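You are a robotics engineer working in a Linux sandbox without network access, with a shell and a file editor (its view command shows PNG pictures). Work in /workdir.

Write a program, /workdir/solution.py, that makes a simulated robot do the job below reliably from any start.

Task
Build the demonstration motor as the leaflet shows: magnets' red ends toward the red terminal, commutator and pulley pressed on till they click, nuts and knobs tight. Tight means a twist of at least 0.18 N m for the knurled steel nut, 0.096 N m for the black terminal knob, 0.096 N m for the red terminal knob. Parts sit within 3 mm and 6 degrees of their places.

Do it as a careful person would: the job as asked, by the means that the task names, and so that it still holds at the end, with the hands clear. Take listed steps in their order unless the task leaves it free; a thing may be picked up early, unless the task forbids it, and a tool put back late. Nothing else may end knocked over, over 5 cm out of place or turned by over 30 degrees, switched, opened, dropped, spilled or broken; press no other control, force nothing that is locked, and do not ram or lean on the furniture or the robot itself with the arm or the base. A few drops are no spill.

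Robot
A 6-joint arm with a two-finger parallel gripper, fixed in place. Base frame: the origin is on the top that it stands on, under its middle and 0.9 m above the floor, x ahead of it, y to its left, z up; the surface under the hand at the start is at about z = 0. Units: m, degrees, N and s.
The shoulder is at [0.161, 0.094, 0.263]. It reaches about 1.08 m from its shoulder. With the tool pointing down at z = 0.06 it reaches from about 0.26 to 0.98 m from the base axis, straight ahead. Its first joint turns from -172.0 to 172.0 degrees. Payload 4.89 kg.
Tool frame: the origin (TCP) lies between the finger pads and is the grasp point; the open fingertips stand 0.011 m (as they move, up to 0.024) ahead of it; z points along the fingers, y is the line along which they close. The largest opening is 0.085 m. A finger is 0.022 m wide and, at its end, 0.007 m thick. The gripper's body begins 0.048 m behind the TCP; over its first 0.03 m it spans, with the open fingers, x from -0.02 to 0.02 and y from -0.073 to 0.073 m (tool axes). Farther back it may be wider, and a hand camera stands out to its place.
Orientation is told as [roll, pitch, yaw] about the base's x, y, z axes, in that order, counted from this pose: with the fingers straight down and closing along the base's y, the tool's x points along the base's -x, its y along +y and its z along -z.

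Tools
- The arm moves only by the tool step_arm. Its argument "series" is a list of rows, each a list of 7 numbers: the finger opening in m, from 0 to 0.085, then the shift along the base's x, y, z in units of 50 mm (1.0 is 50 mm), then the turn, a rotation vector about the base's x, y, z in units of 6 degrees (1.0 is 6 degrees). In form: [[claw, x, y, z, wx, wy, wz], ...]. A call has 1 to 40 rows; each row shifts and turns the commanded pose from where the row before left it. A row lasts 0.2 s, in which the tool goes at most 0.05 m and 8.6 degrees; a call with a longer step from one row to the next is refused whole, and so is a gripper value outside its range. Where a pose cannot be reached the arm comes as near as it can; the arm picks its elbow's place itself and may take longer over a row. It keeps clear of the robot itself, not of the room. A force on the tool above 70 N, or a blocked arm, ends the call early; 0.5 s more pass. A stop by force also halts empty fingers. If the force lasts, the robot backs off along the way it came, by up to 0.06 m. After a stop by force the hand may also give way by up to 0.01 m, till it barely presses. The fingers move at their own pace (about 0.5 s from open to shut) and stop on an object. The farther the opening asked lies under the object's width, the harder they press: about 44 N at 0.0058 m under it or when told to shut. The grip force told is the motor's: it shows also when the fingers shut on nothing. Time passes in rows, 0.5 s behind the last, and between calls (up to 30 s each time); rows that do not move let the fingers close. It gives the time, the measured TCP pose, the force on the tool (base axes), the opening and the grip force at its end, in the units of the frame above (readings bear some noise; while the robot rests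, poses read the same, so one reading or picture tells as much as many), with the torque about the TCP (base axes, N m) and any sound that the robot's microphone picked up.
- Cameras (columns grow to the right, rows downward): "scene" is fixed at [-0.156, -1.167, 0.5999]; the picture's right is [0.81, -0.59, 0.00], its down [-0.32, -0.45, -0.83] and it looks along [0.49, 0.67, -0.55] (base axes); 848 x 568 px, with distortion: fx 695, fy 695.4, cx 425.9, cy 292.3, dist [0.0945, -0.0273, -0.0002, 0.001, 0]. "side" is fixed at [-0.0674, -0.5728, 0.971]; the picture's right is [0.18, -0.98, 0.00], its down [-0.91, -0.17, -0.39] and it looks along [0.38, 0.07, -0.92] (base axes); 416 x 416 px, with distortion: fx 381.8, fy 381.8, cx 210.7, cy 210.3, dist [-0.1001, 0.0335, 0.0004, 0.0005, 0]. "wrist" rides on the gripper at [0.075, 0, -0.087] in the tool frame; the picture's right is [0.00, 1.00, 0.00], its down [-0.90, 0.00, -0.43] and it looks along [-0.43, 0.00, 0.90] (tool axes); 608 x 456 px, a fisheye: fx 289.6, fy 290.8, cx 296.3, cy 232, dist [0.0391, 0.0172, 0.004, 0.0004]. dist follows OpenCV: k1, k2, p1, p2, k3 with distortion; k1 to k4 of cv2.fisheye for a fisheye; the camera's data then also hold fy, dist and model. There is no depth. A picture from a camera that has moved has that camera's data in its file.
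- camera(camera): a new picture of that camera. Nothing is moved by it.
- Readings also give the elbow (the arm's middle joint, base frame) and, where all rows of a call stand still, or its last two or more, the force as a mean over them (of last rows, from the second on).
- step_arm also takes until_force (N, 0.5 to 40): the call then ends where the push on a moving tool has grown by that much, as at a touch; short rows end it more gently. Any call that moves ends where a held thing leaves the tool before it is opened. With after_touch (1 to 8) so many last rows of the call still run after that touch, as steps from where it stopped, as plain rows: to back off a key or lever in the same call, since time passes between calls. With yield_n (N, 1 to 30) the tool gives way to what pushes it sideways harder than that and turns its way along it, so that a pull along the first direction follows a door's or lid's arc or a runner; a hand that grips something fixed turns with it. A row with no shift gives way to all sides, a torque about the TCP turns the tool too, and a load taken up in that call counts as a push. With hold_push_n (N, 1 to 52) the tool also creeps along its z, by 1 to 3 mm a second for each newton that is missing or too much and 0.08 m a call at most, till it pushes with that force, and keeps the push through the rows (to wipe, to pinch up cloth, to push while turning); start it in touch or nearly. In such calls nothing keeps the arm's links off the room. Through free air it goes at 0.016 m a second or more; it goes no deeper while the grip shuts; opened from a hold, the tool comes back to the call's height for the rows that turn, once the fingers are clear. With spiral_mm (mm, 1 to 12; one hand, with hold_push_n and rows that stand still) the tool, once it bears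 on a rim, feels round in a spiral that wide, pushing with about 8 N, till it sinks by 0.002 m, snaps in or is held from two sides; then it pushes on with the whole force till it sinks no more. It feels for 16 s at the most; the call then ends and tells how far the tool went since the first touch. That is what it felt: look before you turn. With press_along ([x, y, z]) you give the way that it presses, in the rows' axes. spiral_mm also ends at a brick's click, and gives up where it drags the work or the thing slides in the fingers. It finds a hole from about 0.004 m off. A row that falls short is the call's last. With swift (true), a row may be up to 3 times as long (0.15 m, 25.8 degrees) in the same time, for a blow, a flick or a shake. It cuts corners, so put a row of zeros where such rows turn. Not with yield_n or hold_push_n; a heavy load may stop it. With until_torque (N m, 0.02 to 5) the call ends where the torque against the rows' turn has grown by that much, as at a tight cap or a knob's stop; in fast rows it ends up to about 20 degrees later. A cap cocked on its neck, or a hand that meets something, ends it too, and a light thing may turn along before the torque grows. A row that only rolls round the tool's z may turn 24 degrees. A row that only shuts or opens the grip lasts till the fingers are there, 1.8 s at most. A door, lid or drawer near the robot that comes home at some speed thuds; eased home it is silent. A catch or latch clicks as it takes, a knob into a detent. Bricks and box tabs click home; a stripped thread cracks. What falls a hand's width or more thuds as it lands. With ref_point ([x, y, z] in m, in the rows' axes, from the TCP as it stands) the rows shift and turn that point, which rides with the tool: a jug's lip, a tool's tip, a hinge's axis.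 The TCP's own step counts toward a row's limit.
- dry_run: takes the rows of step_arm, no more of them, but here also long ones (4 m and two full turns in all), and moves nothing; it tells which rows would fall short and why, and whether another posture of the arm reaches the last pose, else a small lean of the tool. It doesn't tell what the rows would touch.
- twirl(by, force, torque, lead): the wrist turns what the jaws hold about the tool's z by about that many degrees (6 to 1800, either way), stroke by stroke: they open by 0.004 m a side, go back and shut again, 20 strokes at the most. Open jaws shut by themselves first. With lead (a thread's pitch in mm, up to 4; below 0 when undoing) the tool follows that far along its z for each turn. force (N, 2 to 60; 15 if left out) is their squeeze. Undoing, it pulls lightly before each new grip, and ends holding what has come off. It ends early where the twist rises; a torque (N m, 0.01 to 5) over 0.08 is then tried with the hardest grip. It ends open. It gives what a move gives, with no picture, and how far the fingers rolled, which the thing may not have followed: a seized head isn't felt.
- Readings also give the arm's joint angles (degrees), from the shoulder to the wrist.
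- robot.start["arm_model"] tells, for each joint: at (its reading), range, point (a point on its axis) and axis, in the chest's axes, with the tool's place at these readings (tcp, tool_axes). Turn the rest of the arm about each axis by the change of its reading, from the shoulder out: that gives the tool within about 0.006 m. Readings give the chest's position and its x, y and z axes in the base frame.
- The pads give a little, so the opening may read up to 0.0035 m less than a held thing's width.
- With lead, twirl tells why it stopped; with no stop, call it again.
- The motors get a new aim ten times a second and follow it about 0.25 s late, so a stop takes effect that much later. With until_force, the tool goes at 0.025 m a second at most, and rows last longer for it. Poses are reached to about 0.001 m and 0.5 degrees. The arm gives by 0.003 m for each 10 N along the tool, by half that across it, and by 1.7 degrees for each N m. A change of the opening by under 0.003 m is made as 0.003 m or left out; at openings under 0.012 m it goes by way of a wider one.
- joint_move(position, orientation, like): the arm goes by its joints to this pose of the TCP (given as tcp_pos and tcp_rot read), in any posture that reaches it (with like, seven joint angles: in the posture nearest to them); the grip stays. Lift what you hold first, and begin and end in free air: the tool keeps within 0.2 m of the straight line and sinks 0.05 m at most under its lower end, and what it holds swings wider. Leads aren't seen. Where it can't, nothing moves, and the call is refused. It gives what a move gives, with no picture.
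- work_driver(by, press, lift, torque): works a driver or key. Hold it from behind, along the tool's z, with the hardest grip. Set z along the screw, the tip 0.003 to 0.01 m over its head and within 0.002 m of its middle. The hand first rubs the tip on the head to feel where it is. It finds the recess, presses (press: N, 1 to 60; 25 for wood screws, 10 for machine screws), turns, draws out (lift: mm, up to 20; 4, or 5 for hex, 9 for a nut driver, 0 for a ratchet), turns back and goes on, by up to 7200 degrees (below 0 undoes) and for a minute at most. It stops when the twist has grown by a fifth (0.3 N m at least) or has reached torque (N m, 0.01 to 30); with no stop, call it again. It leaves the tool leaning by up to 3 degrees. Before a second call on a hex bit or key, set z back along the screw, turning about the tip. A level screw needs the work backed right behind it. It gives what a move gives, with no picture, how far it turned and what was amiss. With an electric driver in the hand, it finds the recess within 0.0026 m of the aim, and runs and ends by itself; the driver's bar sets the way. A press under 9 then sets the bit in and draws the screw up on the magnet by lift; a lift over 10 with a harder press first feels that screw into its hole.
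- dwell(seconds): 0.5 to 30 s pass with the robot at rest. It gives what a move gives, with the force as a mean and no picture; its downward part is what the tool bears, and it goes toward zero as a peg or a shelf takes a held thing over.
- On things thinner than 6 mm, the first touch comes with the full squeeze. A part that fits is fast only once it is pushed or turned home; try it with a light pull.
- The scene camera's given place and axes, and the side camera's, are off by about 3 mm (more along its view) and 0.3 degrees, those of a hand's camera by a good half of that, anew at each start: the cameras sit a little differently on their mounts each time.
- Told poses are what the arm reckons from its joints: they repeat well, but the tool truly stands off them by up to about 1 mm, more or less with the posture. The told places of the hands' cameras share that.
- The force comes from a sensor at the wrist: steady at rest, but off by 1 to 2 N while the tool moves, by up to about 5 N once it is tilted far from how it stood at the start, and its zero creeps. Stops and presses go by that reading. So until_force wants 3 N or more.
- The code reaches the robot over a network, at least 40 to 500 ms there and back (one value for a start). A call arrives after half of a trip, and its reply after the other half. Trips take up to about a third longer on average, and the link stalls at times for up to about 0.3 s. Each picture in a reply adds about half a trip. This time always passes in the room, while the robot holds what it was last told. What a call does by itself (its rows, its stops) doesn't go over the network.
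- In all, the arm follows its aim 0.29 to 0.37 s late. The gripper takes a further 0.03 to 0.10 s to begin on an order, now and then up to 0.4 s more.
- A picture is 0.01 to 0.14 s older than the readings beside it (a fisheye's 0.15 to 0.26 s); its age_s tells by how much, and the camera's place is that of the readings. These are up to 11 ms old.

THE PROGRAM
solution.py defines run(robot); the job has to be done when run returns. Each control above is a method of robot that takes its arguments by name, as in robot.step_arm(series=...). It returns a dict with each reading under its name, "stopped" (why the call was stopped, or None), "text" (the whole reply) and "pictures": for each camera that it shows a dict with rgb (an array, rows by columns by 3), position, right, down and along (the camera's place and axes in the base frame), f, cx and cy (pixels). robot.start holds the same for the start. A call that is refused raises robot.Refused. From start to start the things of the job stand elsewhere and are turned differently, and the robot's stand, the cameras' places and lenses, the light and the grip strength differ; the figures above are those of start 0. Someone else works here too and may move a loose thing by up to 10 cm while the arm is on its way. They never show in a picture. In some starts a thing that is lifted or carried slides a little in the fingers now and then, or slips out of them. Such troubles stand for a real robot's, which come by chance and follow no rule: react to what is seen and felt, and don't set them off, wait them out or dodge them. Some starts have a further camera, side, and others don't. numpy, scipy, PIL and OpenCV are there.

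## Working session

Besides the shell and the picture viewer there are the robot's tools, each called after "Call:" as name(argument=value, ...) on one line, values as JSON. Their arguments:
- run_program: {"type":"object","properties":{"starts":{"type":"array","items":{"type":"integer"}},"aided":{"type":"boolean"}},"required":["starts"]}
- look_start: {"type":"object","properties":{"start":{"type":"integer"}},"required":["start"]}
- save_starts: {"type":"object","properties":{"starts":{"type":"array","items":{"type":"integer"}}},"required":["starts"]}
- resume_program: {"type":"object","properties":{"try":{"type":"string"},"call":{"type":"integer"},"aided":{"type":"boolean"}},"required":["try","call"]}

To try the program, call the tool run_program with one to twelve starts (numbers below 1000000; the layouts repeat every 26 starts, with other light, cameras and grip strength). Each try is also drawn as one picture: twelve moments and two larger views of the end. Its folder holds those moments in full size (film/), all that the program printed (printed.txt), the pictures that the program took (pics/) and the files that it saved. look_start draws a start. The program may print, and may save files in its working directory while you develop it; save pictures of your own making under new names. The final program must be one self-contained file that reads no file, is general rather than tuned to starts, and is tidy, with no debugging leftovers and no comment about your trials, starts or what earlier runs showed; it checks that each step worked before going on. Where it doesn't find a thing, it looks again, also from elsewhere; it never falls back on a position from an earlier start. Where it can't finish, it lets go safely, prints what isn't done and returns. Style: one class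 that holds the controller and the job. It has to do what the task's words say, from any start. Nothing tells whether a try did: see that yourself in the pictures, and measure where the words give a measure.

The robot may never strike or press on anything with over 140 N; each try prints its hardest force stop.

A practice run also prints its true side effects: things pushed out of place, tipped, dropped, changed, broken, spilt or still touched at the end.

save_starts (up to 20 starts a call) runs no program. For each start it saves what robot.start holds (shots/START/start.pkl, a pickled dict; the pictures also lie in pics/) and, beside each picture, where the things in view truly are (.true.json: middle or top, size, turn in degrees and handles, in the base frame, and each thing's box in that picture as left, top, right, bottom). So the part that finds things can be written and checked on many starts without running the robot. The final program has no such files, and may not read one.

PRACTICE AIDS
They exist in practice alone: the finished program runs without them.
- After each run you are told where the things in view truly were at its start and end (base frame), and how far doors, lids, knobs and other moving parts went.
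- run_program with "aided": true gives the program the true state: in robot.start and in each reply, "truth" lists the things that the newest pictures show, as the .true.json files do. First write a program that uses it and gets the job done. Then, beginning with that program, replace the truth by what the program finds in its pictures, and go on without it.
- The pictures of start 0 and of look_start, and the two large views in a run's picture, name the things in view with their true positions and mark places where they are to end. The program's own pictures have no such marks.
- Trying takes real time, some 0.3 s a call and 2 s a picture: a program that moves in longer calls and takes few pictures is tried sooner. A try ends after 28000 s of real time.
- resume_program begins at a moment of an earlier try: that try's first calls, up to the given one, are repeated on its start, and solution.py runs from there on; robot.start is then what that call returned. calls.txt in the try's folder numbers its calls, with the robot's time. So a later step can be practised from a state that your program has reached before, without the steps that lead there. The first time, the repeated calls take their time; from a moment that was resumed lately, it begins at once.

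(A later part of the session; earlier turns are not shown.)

```bash
cd /workdir; grep -n "class Outline" -A70 dev/p3_vision.py dev/p4b_find.py dev/p4_arm.py dev/p5_job.py | head -150; grep -n "def edges" -A40 dev/p*.py | head -80
```

```text
dev/p3_vision.py:234:class Outline:
dev/p3_vision.py-235-    """A shape's edges just as one picture shows them, to follow the thing closely in later pictures."""
dev/p3_vision.py-236-
dev/p3_vision.py-237-    def __init__(self, sighting, pose):
dev/p3_vision.py-238-        shape, eye = sighting.shape, apply(inverse(pose), sighting.view.eye)
dev/p3_vision.py-239-        self.middle, self.radius = shape.middle, shape.radius
dev/p3_vision.py-240-        drawn = shape.drawn_edges(eye)
dev/p3_vision.py-241-        drawn = drawn[sighting.open_to_view(apply(pose, shape.edges["point"][drawn]))[0]]
dev/p3_vision.py-242-        points, normals, _, offset, plain = sighting.edges(pose, 2.0)
dev/p3_vision.py-243-        aside = unit(np.cross(shape.edges["point"][drawn] - eye, shape.edges["run"][drawn]))
dev/p3_vision.py-244-        pixels = dot(sighting.view.project(points + MM * aside @ pose[:3, :3].T) - sighting.view.project(points), normals)
dev/p3_vision.py-245-        keep = (plain > 0.3) & (np.abs(pixels) > 0.2)
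dev/p3_vision.py-246-        self.edges = dict(point=shape.edges["point"][drawn][keep] + MM * aside[keep] * (offset / pixels)[keep, None],
dev/p3_vision.py-247-                          run=shape.edges["run"][drawn][keep])
dev/p3_vision.py-248-
dev/p3_vision.py-249-    def drawn_edges(self, eye):
dev/p3_vision.py-250-        return np.arange(len(self.edges["point"]))
dev/p3_vision.py-251-
dev/p3_vision.py-252-
dev/p3_vision.py-253-def likeness(sightings, pose):
dev/p3_vision.py-254-    """How well the pictures bear out the edges (0 to 1) and the paint (-1 to 1) of a thing at this pose."""
dev/p3_vision.py-255-    length, borne_out, area, painted = sum((s.match(pose) for s in sightings), np.zeros(4))
dev/p3_vision.py-256-    return borne_out / (length + 10), painted / (area + 10)
dev/p3_vision.py-257-
dev/p3_vision.py-258-
dev/p3_vision.py-259-def fit_edges(sightings, pose, spread, reaches, axes=np.eye(3), mount=None, hinge=None):
dev/p3_vision.py-260-    """Moves the pose till the shape's edges lie on those in the pictures.
dev/p3_vision.py-261-
dev/p3_vision.py-262-    spread: how far it may be off along (mm) and about (degrees) the given axes. reaches: how many pixels far each
dev/p3_vision.py-263-    round looks. With mount, the camera's own offset is found too and written into it. The shape turns about its
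dev/p3_vision.py-264-    middle, or about its point hinge.
dev/p3_vision.py-265-    """
dev/p3_vision.py-266-    if not sightings:
dev/p3_vision.py-267-        return pose
dev/p3_vision.py-268-    hinge = sightings[0].shape.middle if hinge is None else hinge
dev/p3_vision.py-269-    pivot, start = apply(pose, hinge), pose
dev/p3_vision.py-270-    scale = np.r_[np.multiply(spread[:3], MM), np.radians(spread[3:]), np.repeat([2 * MM, 0.005], 3) * (mount is not None)]
dev/p3_vision.py-271-    state = np.zeros(12)
dev/p3_vision.py-272-    if mount is not None:
dev/p3_vision.py-273-        state[6:] = mount / scale[6:]
dev/p3_vision.py-274-    for reach in reaches:
dev/p3_vision.py-275-        rows, offsets, weights = [], [], []
dev/p3_vision.py-276-        for sighting in sightings:
dev/p3_vision.py-277-            found, view = sighting.edges(pose, reach), sighting.view
dev/p3_vision.py-278-            if found is None:
dev/p3_vision.py-279-                continue
dev/p3_vision.py-280-            points, normals, length, offset, plain = found
dev/p3_vision.py-281-            spots = view.project(points + np.vstack([np.zeros(3), 1e-5 * np.eye(3)])[:, None])
dev/p3_vision.py-282-            slope = dot(spots[1:] - spots[0], normals).T / 1e-5
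dev/p3_vision.py-283-            rows.append(np.c_[slope @ axes, np.cross(points - apply(pose, hinge), slope) @ axes,
dev/p3_vision.py-284-                              -slope @ view.axes, -np.cross(points - view.eye, slope) @ view.axes] * scale)
dev/p3_vision.py-285-            offsets.append(offset)
dev/p3_vision.py-286-            weights.append(length * plain / 3)
dev/p3_vision.py-287-        if not rows:
dev/p3_vision.py-288-            break
dev/p3_vision.py-289-        rows, offsets, weights = np.vstack(rows), np.concatenate(offsets), np.concatenate(weights)
dev/p3_vision.py-290-        step = np.zeros(12)
dev/p3_vision.py-291-        for tolerance in (0.8 * reach, 0.5 * reach, 0.3 * reach, 0.3 * reach):
dev/p3_vision.py-292-            trust = weights / (1 + ((offsets - rows @ step) / tolerance) ** 2)
dev/p3_vision.py-293-            step = np.linalg.solve(rows.T @ (rows * trust[:, None]) + np.eye(12), rows.T @ (trust * offsets) - state)
dev/p3_vision.py-294-        state += step
dev/p3_vision.py-295-        change = state * scale
dev/p3_vision.py-296-        pose = shifted(turned(start, np.degrees(axes @ change[3:6]), pivot), axes @ change[:3])
dev/p3_vision.py-297-        if mount is not None:
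dev/p3_vision.py-298-            mount[:] = change[6:]
dev/p3_vision.py-299-            for sighting in sightings:
dev/p3_vision.py-300-                sighting.view.mount(mount)
dev/p3_vision.py-301-    return pose
dev/p3_vision.py:146:    def edges_at(self, spots, normals):
dev/p3_vision.py-147-        """How plain an edge with this normal lies at each spot (0 to 1)."""
dev/p3_vision.py-148-        xx, xy, yy = np.moveaxis(self.slopes[self.pixel(spots)], -1, 0)
dev/p3_vision.py-149-        x, y = np.moveaxis(normals, -1, 0)
dev/p3_vision.py-150-        across = np.clip(xx * x * x + 2 * xy * x * y + yy * y * y, 0, xx + yy)
dev/p3_vision.py-151-        return np.clip(np.sqrt(across) - np.sqrt(xx + yy - across), 0, 1)
dev/p3_vision.py-152-
dev/p3_vision.py:153:    def edges_near(self, spots, normals, reach):
dev/p3_vision.py-154-        """For each spot: how far along its normal the likeliest edge lies, and how plain it is (0 to 1)."""
dev/p3_vision.py-155-        steps = np.arange(-reach - 1, reach + 1.01, 0.5)
dev/p3_vision.py-156-        line = (spots[:, None] + steps[:, None] * normals[:, None]).astype(np.float32)
dev/p3_vision.py-157-        profile = cv2.remap(self.smooth, line[..., 0], line[..., 1], cv2.INTER_CUBIC, borderMode=cv2.BORDER_REPLICATE)
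dev/p3_vision.py-158-        slope = norm(profile[:, 2:] - profile[:, :-2])
dev/p3_vision.py-159-        before, here, after, steps = slope[:, :-2], slope[:, 1:-1], slope[:, 2:], steps[2:-2]
dev/p3_vision.py-160-        merit = ((here >= before) & (here > after)) * np.sqrt(here) * np.exp(-(steps / reach) ** 2)
dev/p3_vision.py-161-        best = np.arange(len(spots)), merit.argmax(1)
dev/p3_vision.py-162-        bend = np.minimum((before - 2 * here + after)[best], -1e-6)
dev/p3_vision.py-163-        offset = steps[best[1]] + np.clip(0.25 * (before - after)[best] / bend, -0.25, 0.25)
dev/p3_vision.py-164-        contrast = (here[best] - 2.5) / (5 + 0.1 * profile.mean((1, 2)))
dev/p3_vision.py-165-        return offset, np.clip(contrast, 0, 1) * (merit[best] > 0)
dev/p3_vision.py-166-
dev/p3_vision.py-167-
dev/p3_vision.py-168-class Sighting:
dev/p3_vision.py-169-    """One thing in one picture, with whatever may hide it."""
dev/p3_vision.py-170-
dev/p3_vision.py-171-    def __init__(self, thing, view, others=(), held=False):
dev/p3_vision.py-172-        self.shape, self.view = thing.shape, view
dev/p3_vision.py-173-        self.usable = view.lit if held else view.clear
dev/p3_vision.py-174-        fingers = [Thing(hand_shape(round(view.opening / MM), False), view.tool)] if held else []
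dev/p3_vision.py-175-        self.blockers = view.blockers([*others, *fingers], thing.middle, thing.shape.radius + 5 * MM)
dev/p3_vision.py-176-
dev/p3_vision.py-177-    def open_to_view(self, points):
dev/p3_vision.py-178-        spots = self.view.project(points)
dev/p3_vision.py-179-        seen = self.usable[self.view.pixel(spots)] > 0
dev/p3_vision.py-180-        if self.blockers:
dev/p3_vision.py-181-            seen[seen] = ~self.blockers.hides(points[seen], self.view.eye)
dev/p3_vision.py-182-        return seen, spots[seen]
dev/p3_vision.py-183-
dev/p3_vision.py-184-    def share(self, pose):
dev/p3_vision.py-185-        """How much of the thing nothing else hides."""
dev/p3_vision.py-186-        return self.open_to_view(apply(pose, self.shape.few_faces["point"][:60]))[0].mean()
dev/p3_vision.py-187-
dev/p3_vision.py:188:    def edges(self, pose, reach):
dev/p3_vision.py-189-        """The visible edge samples: place, normal in the picture, length in pixels, offset found, plainness."""
dev/p3_vision.py-190-        drawn = self.shape.drawn_edges(apply(inverse(pose), self.view.eye))
dev/p3_vision.py-191-        points = apply(pose, self.shape.edges["point"][drawn])
dev/p3_vision.py-192-        seen, spots = self.open_to_view(points)
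dev/p3_vision.py-193-        if not seen.any():
dev/p3_vision.py-194-            return None
dev/p3_vision.py-195-        points = points[seen]
dev/p3_vision.py-196-        run = self.view.project(points + self.shape.edges["run"][drawn[seen]] @ pose[:3, :3].T) - spots
dev/p3_vision.py-197-        normals = unit(run)[:, ::-1] * [1, -1]
dev/p3_vision.py-198-        return points, normals, np.minimum(norm(run), 4), *self.view.edges_near(spots, normals, reach)
dev/p3_vision.py-199-
dev/p3_vision.py-200-    def scan(self, pose, poses):
dev/p3_vision.py-201-        """A quick measure, for many poses near one, of how plain the edges are where each would put them."""
dev/p3_vision.py-202-        found = self.edges(pose, 2.0)
dev/p3_vision.py-203-        if found is None:
dev/p3_vision.py-204-            return np.zeros(len(poses))
dev/p3_vision.py-205-        points, normals, length = (values[::1 + len(values) // 200] for values in found[:3])
dev/p3_vision.py-206-        moved = apply(inverse(pose), points) @ poses[:, :3, :3].transpose(0, 2, 1) + poses[:, None, :3, 3]
dev/p3_vision.py-207-        return self.view.edges_at(self.view.project(moved), normals) @ length / length.sum()
dev/p3_vision.py-208-
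dev/p3_vision.py-209-    def snugness(self, pose):
dev/p3_vision.py-210-        """The share of the visible edges that lie right on edges of the picture."""
dev/p3_vision.py-211-        found = self.edges(pose, 2.0)
dev/p3_vision.py-212-        if found is None:
dev/p3_vision.py-213-            return 0.0
dev/p3_vision.py-214-        _, _, length, offset, plain = found
dev/p3_vision.py-215-        return length @ (plain * np.exp(-(offset / 0.6) ** 2)) / length.sum()
dev/p3_vision.py-216-
dev/p3_vision.py-217-    def match(self, pose):
dev/p3_vision.py-218-        """Sums over the visible edges (length, length borne out) and faces (area, area of the right paint)."""
dev/p3_vision.py-219-        found = self.edges(pose, 2.0)
dev/p3_vision.py-220-        if found is None:
dev/p3_vision.py-221-            return np.zeros(4)
dev/p3_vision.py-222-        _, _, length, offset, plain = found
dev/p3_vision.py-223-        faces, eye = self.shape.faces, apply(inverse(pose), self.view.eye)
dev/p3_vision.py-224-        shown, looks = self.shape.shown_faces(eye), looks_of(faces, pose)
dev/p3_vision.py-225-        shown = shown[looks[shown] != ANY]
```

```bash
cd /workdir; cat dev/p5_job.py | sed -n 1,470p
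```

```text
# ---------------------------------------------------------------- the leaflet's steps

class Step:
    """One part going to its place, in the base's frame (mm).

    at: where its underside is when it is let go. rims: the heights at which it would be caught if it missed.
    on_shaft, pressed: it is threaded on the rotor's shaft, pushed till it clicks. swing: it goes in tipped back by this
    angle and is then stood up. tight: the height to which it is then screwed down, and the twist (N m) that it needs.
    """

    def __init__(self, name, kind, at, rims, yaw=0, on_shaft=False, pressed=False, swing=0, tight=None):
        self.name, self.kind, self.on_shaft, self.pressed, self.swing = name, kind, on_shaft, pressed, swing
        self.pose = flat(*np.multiply(at, MM), yaw)
        self.rim = (rims[0] - at[2]) * MM
        self.slack = min(2.5, (rims[-1] - at[2]) / 2) * MM
        self.thread, self.twist = ((at[2] - tight[0]) * MM, tight[1]) if tight else (0, 0)
        self.part, self.spun = None, 0


def leaflet_steps():
    return [Step("bearing cup", CUP, (0, 0, 20), [26.2]),
            Step("first pole shoe", SHOE, (29.7, 0, 20), [26.2]),
            Step("second pole shoe", SHOE, (-29.7, 0, 20), [26.2], yaw=180),
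            Step("first magnet", MAGNET, (74.7, 0, 38), [42.2]),
            Step("second magnet", MAGNET, (-74.7, 0, 38), [42.2]),
            Step("rotor", ROTOR, (0, 0, 24), [40]),
            Step("commutator", COMMUTATOR, (0, 0, 72), [142], on_shaft=True, pressed=True),
            Step("first brush holder", BRUSH, (*BRUSH_PLACES[0], 20), [30.2], yaw=BRUSH_ANGLE, swing=4),
            Step("second brush holder", BRUSH, (*BRUSH_PLACES[1], 20), [30.2], yaw=BRUSH_ANGLE + 180, swing=4),
            Step("first pillar", PILLAR, (0, 52, 20), [121.5]),
            Step("second pillar", PILLAR, (0, -52, 20), [121.5]),
            Step("bridge", BRIDGE, (0, 0, 98), [142, 121.5], on_shaft=True),
            Step("flanged bush", BUSH, (0, 0, 99), [142, 106], on_shaft=True),
            Step("first nut", NUT, (0, 52, 110.5), [121.5], tight=(106, 0.18)),
            Step("second nut", NUT, (0, -52, 110.5), [121.5], tight=(106, 0.18)),
            Step("pulley", PULLEY, (0, 0, 132), [142], on_shaft=True, pressed=True),
            Step("red knob", RED_KNOB, (96, -48, 34.2), [39.7], tight=(28, 0.096)),
            Step("black knob", BLACK_KNOB, (-96, -48, 34.2), [39.7], tight=(28, 0.096))]


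Plan = namedtuple("Plan", "cost part width grasp hold gap goal")
Nudge = namedtuple("Nudge", "opening tool stroke on_top")


class Setback(Exception):
    """Something went otherwise than planned, and the step has to be taken up again."""


class NoWay(Setback):
    """The arm can't get to a pose."""


# ---------------------------------------------------------------- the controller and the job

class MotorBuilder:
    ATTEMPTS = 20
    GAZE = np.array([-0.2, 0.0, 0.98])
    BACK_OFF = frame((0, 0, -0.035))
    HOVER, CLEARANCE = 0.012, 0.02
    GIVE, ASTRIDE = 0.0003, 0.012
    TURNS, FIRMLY, NIP = 6, (1.7, 1.25), 2.3
    PICK_GAPS, DROP_GAPS = (12 * MM, 7 * MM, 4 * MM), (8 * MM, 4 * MM)
    UNSEEN = Shape([block(2400, 1400, 0, 120, ANY), block(2400, 500, 0, 280, ANY, at=(0, 430, 0))], step=200)
    SURVEY = np.array([(-0.25, -0.17, 0), (-0.05, -0.19, 0), (0.15, -0.19, 0), (0.33, -0.08, 0), (0.3, 0.2, 0),
                       (0.11, 0.14, 0), (-0.09, 0.14, 0), (-0.28, 0.24, 0), (-0.25, 0.03, 0)])
    SLIDES = np.array([frame((x * MM, 0, z * MM), (0, turn, 0)) for x in np.arange(-7, 7.1, 0.5)
                       for z in np.arange(-2, 10.1, 0.5) for turn in (-8, -4, 0, 4, 8)])
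    SWIVELS = np.array([frame((x * MM, 0, z * MM), (0, turn, 0)) for x in range(-8, 9, 2) for z in range(-8, 9, 2)
                        for turn in range(-70, 71, 10)])

    def __init__(self, robot):
        self.robot, self.reading, self.opening = robot, robot.start, FULLY_OPEN
        self.steps, self.bench = leaflet_steps(), Bench()
        self.todo = list(self.steps)
        self.mount, self.bias, self.table = np.zeros(6), np.zeros(3), TABLE_COLOUR
        self.held = self.hold = self.outline = self.width = None
        self.free_force, self.clicked = np.zeros(3), False
        self.lost, self.failed, self.scarce = [], [], set()
        self.mishaps = (Setback, ValueError, robot.Refused)

    def say(self, text):
        print(f"{self.reading['time']:5.0f} s  {text}")

    # ------------------------------------------------------------ the job

    def build(self):
        try:
            self.persist(self.take_stock)
            for _ in range(2 * len(self.steps)):
                if self.todo:
                    self.persist(self.advance)
            self.todo = self.todo or self.persist(self.out_of_place)
        except Setback as setback:
            self.say(f"giving up: {setback}")
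        self.withdraw()
        self.say("not done: " + ", ".join(step.name for step in self.todo) if self.todo else "the motor is built")

    def persist(self, action):
        for _ in range(self.ATTEMPTS):
            try:
                return action()
            except self.mishaps as mishap:
                self.say(mishap)
        raise Setback("too many setbacks")

    def advance(self):
        """Carries out, or goes on with, the first step that is still to do."""
        step = self.todo[0]
        if step.part is None:
            self.bring(step)
        if step.pressed:
            self.press_home(step)
        elif not step.spun and not self.stands(step.part):
            self.take_back(step, "isn't in its place")
        if step.twist:
            self.screw_down(step)
        self.say(f"{self.todo.pop(0).name}: done")

    def bring(self, step):
        if self.held:
            self.set_down()
        for fussy in (step.kind.shape.high[2] < 0.05, False, False, False, False):
            parts = self.candidates(step.kind)
            seated = [part for part in parts if self.sits(part, step) and not step.pressed]
            if seated:
                self.bench.loose.remove(seated[0])
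                return self.record(step)
            plan = self.direct_plan(parts, step)
            staging = (not plan or fussy and plan.cost > 11) and self.staging_plan(parts)
            if not staging:
                break
            self.say(f"moving the {step.kind.name} to where it can be taken better")
            self.pick(staging)
            self.set_down()
        if staging or not plan:
            for part in parts:
                self.bench.distrust(part, keep=step.kind in self.scarce)
                if not staging and part in self.bench.loose:
                    self.nudge(part)
            raise Setback(f"no way found to take the {step.kind.name} to its place")
        self.pick(plan)
        gap = self.insert(step, inverse(self.bench.base.pose) @ plan.goal)
        self.record(step)
        self.release(gap)

    def record(self, step):
        step.part, step.spun = Thing(step.kind, self.bench.base.pose @ step.pose), 0
        self.bench.built.append(step.part)

    def take_back(self, step, why):
        self.bench.built.remove(step.part)
        self.lost.append(step.part.middle)
        step.part = None
        self.todo = [other for other in self.steps if other is step or other in self.todo]
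        raise Setback(f"the {step.name} {why}")

    def fitted(self, kind):
        return any(part.kind is kind for part in self.bench.built)

    def sits(self, part, step):
        place = Thing(step.kind, self.bench.base.pose @ step.pose)
        return norm(part.middle - place.middle) < 2.5 * MM and step.kind.angle_between(part.pose, place.pose) < 5

    def out_of_place(self):
        """Looks the motor over and returns the steps whose parts neither clicked home nor are seen where they belong."""
        views = self.look_round(self.bench.base.middle, 0.09, 0.24)
        self.locate_base(views)
        return [step for step in self.steps if not step.pressed and not self.bench.confirms(step.part, views)]

    def withdraw(self):
        for action in (self.set_down, self.stand_clear):
            try:
                action()
            except self.mishaps as mishap:
                self.say(mishap)

    def stand_clear(self):
        above = self.viewpoint(self.tool[:3, 3] * [1, 1, 0], 0.36)
        self.travel(shifted(self.tool, UP * 0.1) if above is None else above, self.opening)

    # ------------------------------------------------------------ looking

    def look(self):
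        """A picture of the hand's camera. The tool's readings are brought into line with the camera's place."""
        view = View(self.robot.camera(camera="wrist")["pictures"]["wrist"], self.reading["width"])
        view.mount(self.mount)
        view.balance(self.table)
        self.bias += (view.tool - self.tool)[:3, 3]
        return view

    def viewpoint(self, point, distance, roll=0, side=UP):
        """A free pose from which the hand's camera looks at a point from one side, as nearly as asked."""
        leans = [np.eye(4)] + [flat(yaw=way) @ frame(turn=(lean, 0, 0)) for lean in (12, 24, 36, 48) for way in range(0, 360, 45)]
        tools = np.array([lean @ flat(yaw=yaw) @ HAND_DOWN for lean in leans for yaw in range(0, 360, 15)] * 6)
        farther = np.repeat([0, -0.04, 0.03, 0.06, 0.1, 0.15], len(tools) // 6)
        tools[:, :3, 3] = point - dot(tools[:, :3, :3], (CAMERA[:3, 3] + (distance + farther[:, None]) * self.GAZE)[:, None])
        posture, terrain, askew = Posture(tools), self.overview(), lean_of(inverse(tipped(side)) @ tools)
        cost = askew / 15 + np.abs(farther) / 0.03 + np.abs(posture.roll - roll) / 40 + self.mistrust(tools)
        order = np.argsort(cost)
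        for tool in tools[order[((posture.leeway > 0.02) & terrain.clears(posture))[order]]]:
            if terrain.headroom(tool[None], self.probes(FULLY_OPEN), 0.02)[0] > self.CLEARANCE:
                return tool
        return None

    def look_at(self, points, distance, rolls=(0,), side=UP):
        """Pictures of those of the points that the camera can be brought over."""
        views = []
        for point, roll in product(points, rolls):
            tool = self.viewpoint(point, distance, roll, side)
            if tool is not None:
                with suppress(NoWay):
                    self.travel(tool, FULLY_OPEN)
                    views.append(self.look())
        return views

    def look_round(self, point, radius, distance):
        first = np.random.default_rng(round(self.reading["time"])).uniform(0, 90)
        return self.look_at([point + apply(flat(yaw=first + yaw), (radius, 0, 0)) for yaw in range(0, 360, 90)], distance)

    def look_under_bridge(self, point):
        """Slanted pictures of the motor's half that a point is in, from where the brush holder leaves it open."""
        base = self.bench.base.pose
        half = base @ flat(yaw=180 * (apply(inverse(base), point)[1] > 0))
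        sides = [(half @ flat(yaw=yaw) @ frame(turn=(0, 36, 0)))[:3, 2] for yaw in (-10, -50, -115)]
        return [view for side in sides for view in self.look_at([apply(half, (0, -0.035, 0.03))], 0.17, side=side)]

    def take_stock(self):
        """Finds the base, how the hand's camera sits, the furniture and the parts."""
        bench = self.bench = Bench()
        views = self.find_base()
        views += self.look_at([bench.base.middle], 0.25, rolls=(80, 0, -80))
        pose = fit_edges([Sighting(bench.base, view) for view in views], bench.base.pose, (4, 4, 0, 0, 0, 2),
                         (6, 4, 3, 2, 2, 1.5), mount=self.mount)
        bench.move_base(pose)
        bench.fixtures.pop()
        bench.find_fixtures(views)
        self.survey(views)

    def find_base(self):
        """Finds the base from high up and returns the pictures that show it. The rest of the bench counts as filled."""
        rough = [View(picture, self.reading["width"] if name == "wrist" else None)
                 for name, picture in self.robot.start["pictures"].items()]
        for view in rough:
            view.balance(table_colour([view], np.zeros(3), 1.0))
        for bearing in (0, -60, 60):
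            for guess in Sweep(rough, np.eye(4), (-1.1, -1.1), (1.1, 1.1), 6 * MM, [0.02]).footprints(BASE, True, 2):
                guess = guess @ flat(yaw=180 * (inverse(guess)[1, 3] > 0))
                self.bench.fixtures.append(Thing(self.UNSEEN, guess))
                views = self.look_at(apply(guess, [(x, 0, 0) for x in (-0.35, 0, 0.3)]), 0.43)
                unseen = self.bench.fixtures.pop()
                self.table = table_colour(views, guess[:3, 3], 0.4) if views else TABLE_COLOUR
                for view in views:
                    view.balance(self.table)
                self.bench.base = self.bench.find_base(views, guess)
                if self.bench.base:
                    self.bench.fixtures.append(unseen)
                    return views
            rough += self.look_at([apply(flat(yaw=bearing), (0.6, 0, 0))], 0.5)
        raise Setback("the base wasn't found")

    def survey(self, views=(), offset=(0, 0, 0)):
        views = [*views, *self.look_at(apply(self.bench.base.pose, self.SURVEY + offset), 0.27)]
        self.bench.review(views)
        self.bench.find_parts(views, self.bench.LOW, self.bench.HIGH, np.arange(0.008, 0.05, 0.009))

    def search(self, point, reach, distance):
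        """Looks round a point, brings what is known there up to date and returns the parts newly found."""
        level = min(point[2], self.overview(unseen=False).under(point, 0.02))
        views = self.look_round(np.r_[point[:2], level], distance / 3, distance)
        if self.fitted(BRIDGE) and norm((point - self.bench.base.middle)[:2]) < 0.08:
            views += self.look_under_bridge(point)
        near_base = self.locate_base(views)
        self.bench.follow_trays(views)
        self.bench.review(views)
        known = len(self.bench.loose)
        centre = apply(inverse(self.bench.base.pose), point)[:2]
        top = Terrain(self.bench.built, point, reach, 4 * MM).heights.max()
        self.bench.find_parts(views, centre - reach, centre + reach, np.arange(0.008, max(top + 0.02, 0.05), 0.009))
        if near_base:
            self.check_pockets(views)
        return self.bench.loose[known:]

    def check_pockets(self, views):
        """A falling part may have knocked one of those that only stand in a pocket."""
        for step in self.steps:
            if step.part and step.kind in (SHOE, MAGNET, BRUSH) and not self.bench.confirms(step.part, views, Bench.DOUBTFUL):
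                if not self.bench.confirms(step.part, self.look_at([step.part.middle], 0.17, (-60, 0, 60))):
                    self.take_back(step, "has been knocked out of its place")

    def candidates(self, kind):
        """The loose parts of a kind, once whatever was lost from sight has been looked for."""
        while self.lost:
            self.search(self.lost.pop(), 0.15, 0.23)
        for offset in ((0, 0, 0), (0.06, 0.05, 0), (-0.06, -0.05, 0)):
            for part in [part for part in self.bench.loose if part.kind is kind and part.doubtful]:
                if part in self.bench.loose:
                    self.inspect(part)
            parts = [part for part in self.bench.loose if part.kind is kind]
            if parts:
                return parts
            self.survey(offset=offset)
        self.bench.phantoms.clear()
        self.scarce.add(kind)
        self.lost += [apply(self.bench.base.pose, (0, y, 0.03)) for y in (-0.035, 0.035)]
        raise Setback(f"no {kind.name} was found")

    def inspect(self, part):
        """Finds a part anew from close by."""
        self.bench.loose.remove(part)
        found = self.search(part.middle, 0.03, 0.16)
        for thing in found:
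            thing.doubtful = False
        if not found:
            self.search(part.middle, 0.15, 0.23)

    def locate_base(self, views):
        """Follows the base, and the rotor on it. Returns whether the base was seen."""
        base = self.bench.base
        others = self.bench.things(but=base) + [self.held] * bool(self.held)
        sightings = [Sighting(base, view, others) for view in views if norm((view.eye - base.middle)[:2]) < 0.2]
        pose = fit_edges(sightings, shifted(base.pose, -UP * base.pose[2, 3]), (2, 2, 0.5, 0, 0, 1), (5, 3, 2, 1.5))
        if likeness(sightings, pose)[0] < 0.3:
            return False
        self.bench.move_base(pose)
        return True

    def locate_rotor(self, views):
        """Till the bush holds it, the rotor has some play in its cup. Returns where its top is."""
        parts, step = {part.kind: part for part in self.bench.built}, next(step for step in self.steps if step.kind is ROTOR)
        rotor, upright = step.part, self.bench.base.pose @ step.pose
        others = self.bench.things(but=rotor) + [self.held] * bool(self.held)
        sightings = [Sighting(rotor, view, others) for view in views]
        most = 1 if BUSH in parts else 3 if COMMUTATOR in parts else 9
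        poses = np.array([upright @ frame(turn=(x, y, 0)) for x, y in product(np.arange(-most, most + 0.1, 1 / 3), repeat=2)])
        starts = poses[np.argsort(-sum(sighting.scan(upright, poses) for sighting in sightings))[:4]]
        fits = [fit_edges(sightings, start, (0.5, 0.5, 0.3, 1, 1, 0), (3, 2, 1.5), hinge=np.zeros(3)) for start in starts]
        rotor.pose = max(fits, key=lambda pose: support(sightings, pose))
        if COMMUTATOR in parts:
            parts[COMMUTATOR].pose = rotor.pose @ flat(z=(parts[COMMUTATOR].pose - rotor.pose)[2, 3])
        elif tilt_of(rotor.pose) > 3:
            self.take_back(step, "doesn't stand in its cup")
        return apply(rotor.pose, UP * ROTOR.shape.high[2])

    def stands(self, part):
        """Whether a part that has just been let go is seen to be in its place."""
        views = [self.look()]
        for roll in (-60, 60, None):
            self.locate_base(views)
            if part.kind in (ROTOR, COMMUTATOR):
                self.locate_rotor(views)
            if self.bench.confirms(part, views):
                return True
            views += self.look_at([part.middle], 0.17, [roll]) if roll else []
        return False

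    def follow(self, view):
        """Finds how the held part has slid in the fingers."""
        part, tool = self.held, view.tool
        part.pose = tool @ inverse(self.hold)
        sighting = Sighting(Thing(self.outline, part.pose), view, self.bench.things(), held=True)
        slid = tool @ self.SLIDES @ inverse(tool) @ part.pose
        starts = [part.pose, *slid[np.argsort(-sighting.scan(part.pose, slid))[:6]]]
        fits = [fit_edges([sighting], start, (2, 0.5, 2, 0.5, 2, 0.5), (2.5, 2, 1.5, 1), tool[:3, :3]) for start in starts]
        pose = fits[np.argmax([sighting.snugness(fit) + 0.08 * (fit is fits[0]) for fit in fits])]
        if norm(apply(pose, part.shape.points) - apply(part.pose, part.shape.points)).max() > 1.4 * MM:
            part.pose, self.hold = pose, inverse(pose) @ tool
        if sighting.snugness(pose) < 0.35:
            self.find_swivel(view)

    def find_swivel(self, view):
        """Looks for the held part in all the ways that it can have turned between the pads."""
        part, tool = self.held, view.tool
        sighting = Sighting(part, view, self.bench.things(), held=True)
        tips = frame(UP * tip_reach(self.width))
        poses = tool @ tips @ self.SWIVELS @ inverse(tool @ tips) @ part.pose
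        starts = [part.pose, *poses[np.argsort(-rough_scores(part.shape, poses, [view]))[:8]]]
        fits = [fit_edges([sighting], start, (2, 0.5, 2, 1, 5, 1), (6, 4, 3, 2, 1.5), tool[:3, :3]) for start in starts]
        best = np.argmax([merit([sighting], fit) + 0.25 * (fit is fits[0]) for fit in fits])
        if best:
            part.pose = fits[best]
            self.hold, self.outline = inverse(part.pose) @ tool, Outline(sighting, part.pose)

    # ------------------------------------------------------------ planning

    def mistrust(self, tools):
        """A fine for poses like those that have led to nothing."""
        return sum((4.0 * (norm(tools[:, :3, 3] - tool[:3, 3]) < 0.07) * (dot(tools[:, :3, :3], tool[:3, :3]).sum(1) > 2.9)
                    for tool in self.failed), np.zeros(len(tools)))

    def rate(self, part, poses, holds, widths, gaps, most_lean, least_leeway=0.002):
        """For a part at each pose and each hold on it: what it costs to have the hand there, and how far it can open."""
        terrain, overview = Terrain(self.bench.things(but=part), poses[0][:3, 3]), self.overview(but=part)
        costs, openings = np.full((len(poses), len(holds)), np.inf), np.zeros((len(poses), len(holds)))
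        for pose, cost, opening in zip(poses, costs, openings):
            tools, itself = pose @ holds, Terrain([Thing(part.kind, pose)], pose[:3, 3], 0.14)
            backed, posture = tools @ self.BACK_OFF, Posture(tools)
            leeway = np.minimum(posture.leeway, Posture(shifted(backed, UP * 0.03)).leeway)
            able = (lean_of(tools) < most_lean) & (leeway > least_leeway) & overview.clears(posture)
            for width, (rank, gap) in product(np.unique(widths), enumerate(gaps)):
                some = np.flatnonzero(able & (widths == width) & (cost > 1.5 * rank ** 2))
                room = terrain.room(tools[some], (width, width + gap))
                some, room = some[room > 0], room[room > 0]
                room = np.minimum(room, terrain.room(backed[some], [width + gap])) * itself.room(backed[some], [width + gap], 1)
                fine = np.array([np.inf, 4, 1.5, 0])[room] + 1.5 * rank ** 2
                better = fine < cost[some]
                cost[some[better]], opening[some[better]] = fine[better], gap
            cost += 0.08 * lean_of(tools) + 80 * (0.03 - leeway).clip(0) + 0.004 * np.abs(posture.roll) + self.mistrust(tools)
        return costs, openings

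    def plan(self, part, choices, pick_lean, drop_lean, most):
        """The best way to take a part so that it can be let go at a goal of the first list that allows it, or None."""
        grasps = grasps_of(part.kind)
        (picks,), (gaps,) = self.rate(part, [part.pose], grasps.tool, grasps.width, self.PICK_GAPS, pick_lean)
        picks += grasps.cost
        order = np.argsort(picks)
        families, firsts = np.unique(grasps.family[order], return_index=True)
        taken = order[firsts][np.searchsorted(families, grasps.family)]
        some = np.flatnonzero(np.isfinite(picks[taken]) & (grasps.skew == 0))
        for goals in choices if len(some) else ():
            drops = self.rate(part, goals, grasps.tool[some], grasps.width[some], self.DROP_GAPS, drop_lean)[0]
            totals = drops + picks[taken[some]]
            goal, drop = np.unravel_index(totals.argmin(), totals.shape)
            pick = taken[some[drop]]
            hold = grasps.tool[grasps.family[pick] if grasps.skew[pick] else pick]
            if totals[goal, drop] < most:
                return Plan(totals[goal, drop], part, grasps.width[pick], grasps.tool[pick], hold, gaps[pick],
                            goals[goal] @ grasps.tool[some[drop]] @ inverse(hold))
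        return None

    def direct_plan(self, parts, step):
        """The best way to take one of these parts straight to its place, or None."""
        goals = [self.bench.base.pose @ step.pose @ flip for flip in step.kind.flips]
        drop_lean = 10 if step.pressed else 60 if step.kind is ROTOR else 25
        parts = [part for part in parts if part.kind.tilt(part.pose) < 5 or part.kind is ROTOR]
        for pick_lean, most in ((16, 7), (70, 18)):
            plans = [plan for part in parts if (plan := self.plan(part, [goals], pick_lean, drop_lean, most))]
            if plans:
                return min(plans, key=lambda plan: plan.cost)
        return None

    def clear_spot(self, part):
        """A place on the bench with room round it, easy to reach."""
        spots = apply(self.bench.base.pose, np.mgrid[-0.26:0.36:0.02, -0.27:-0.1:0.02, 0:1].reshape(3, -1).T) * [1, 1, 0]
        terrain = self.overview(but=part, unseen=False)
        room = sum(terrain.under(spots, margin) == 0 for margin in (0.03, 0.05, 0.07, 0.09, 0.12))
        leeway = Posture(np.array([frame(spot, (0, 0, polar(frame(spot))[0])) @ HAND_DOWN for spot in spots])).leeway
        return spots[np.argmax(room + 30 * leeway.clip(max=0.12) - norm(spots - part.middle))]

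    def resting_places(self, part):
        """Lists of poses on the clear bench: in each rest or tipped so as to sink into it, the most upright first.
        A part that lies is best stood up later if its top points at the robot."""
        kind, spot = part.kind, self.clear_spot(part)
        for rest, angle in product(sorted(kind.rests, key=kind.tilt), (0, 14, 28, 55)):
            poses = [flat(*spot, yaw) @ pose @ flip for pose in (kind.leanings(rest, angle) if angle else [rest])
                     for flip in kind.flips for yaw in range(0, 360, 360 if kind.round and abs(pose[2, 2]) > 0.99 else 30)]
            yield from filter(None, ([pose for pose in poses if pose[:3, 2] @ unit(spot) < -0.7], poses))

    def staging_plan(self, parts):
        """A way to bring one of these parts to the clear bench, as nearly upright as may be, or None."""
        for most, part in product((16, 40), sorted(parts, key=lambda part: part.kind.tilt(part.pose))):
            plan = self.plan(part, self.resting_places(part), 70, 70, most)
            if plan:
                return plan
        return None

    def ways_out(self, part):
        """Level shifts of a part that nothing stops and that leave it no more hemmed in than it is: first those
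        that end in the open, and after which it can be taken."""
```

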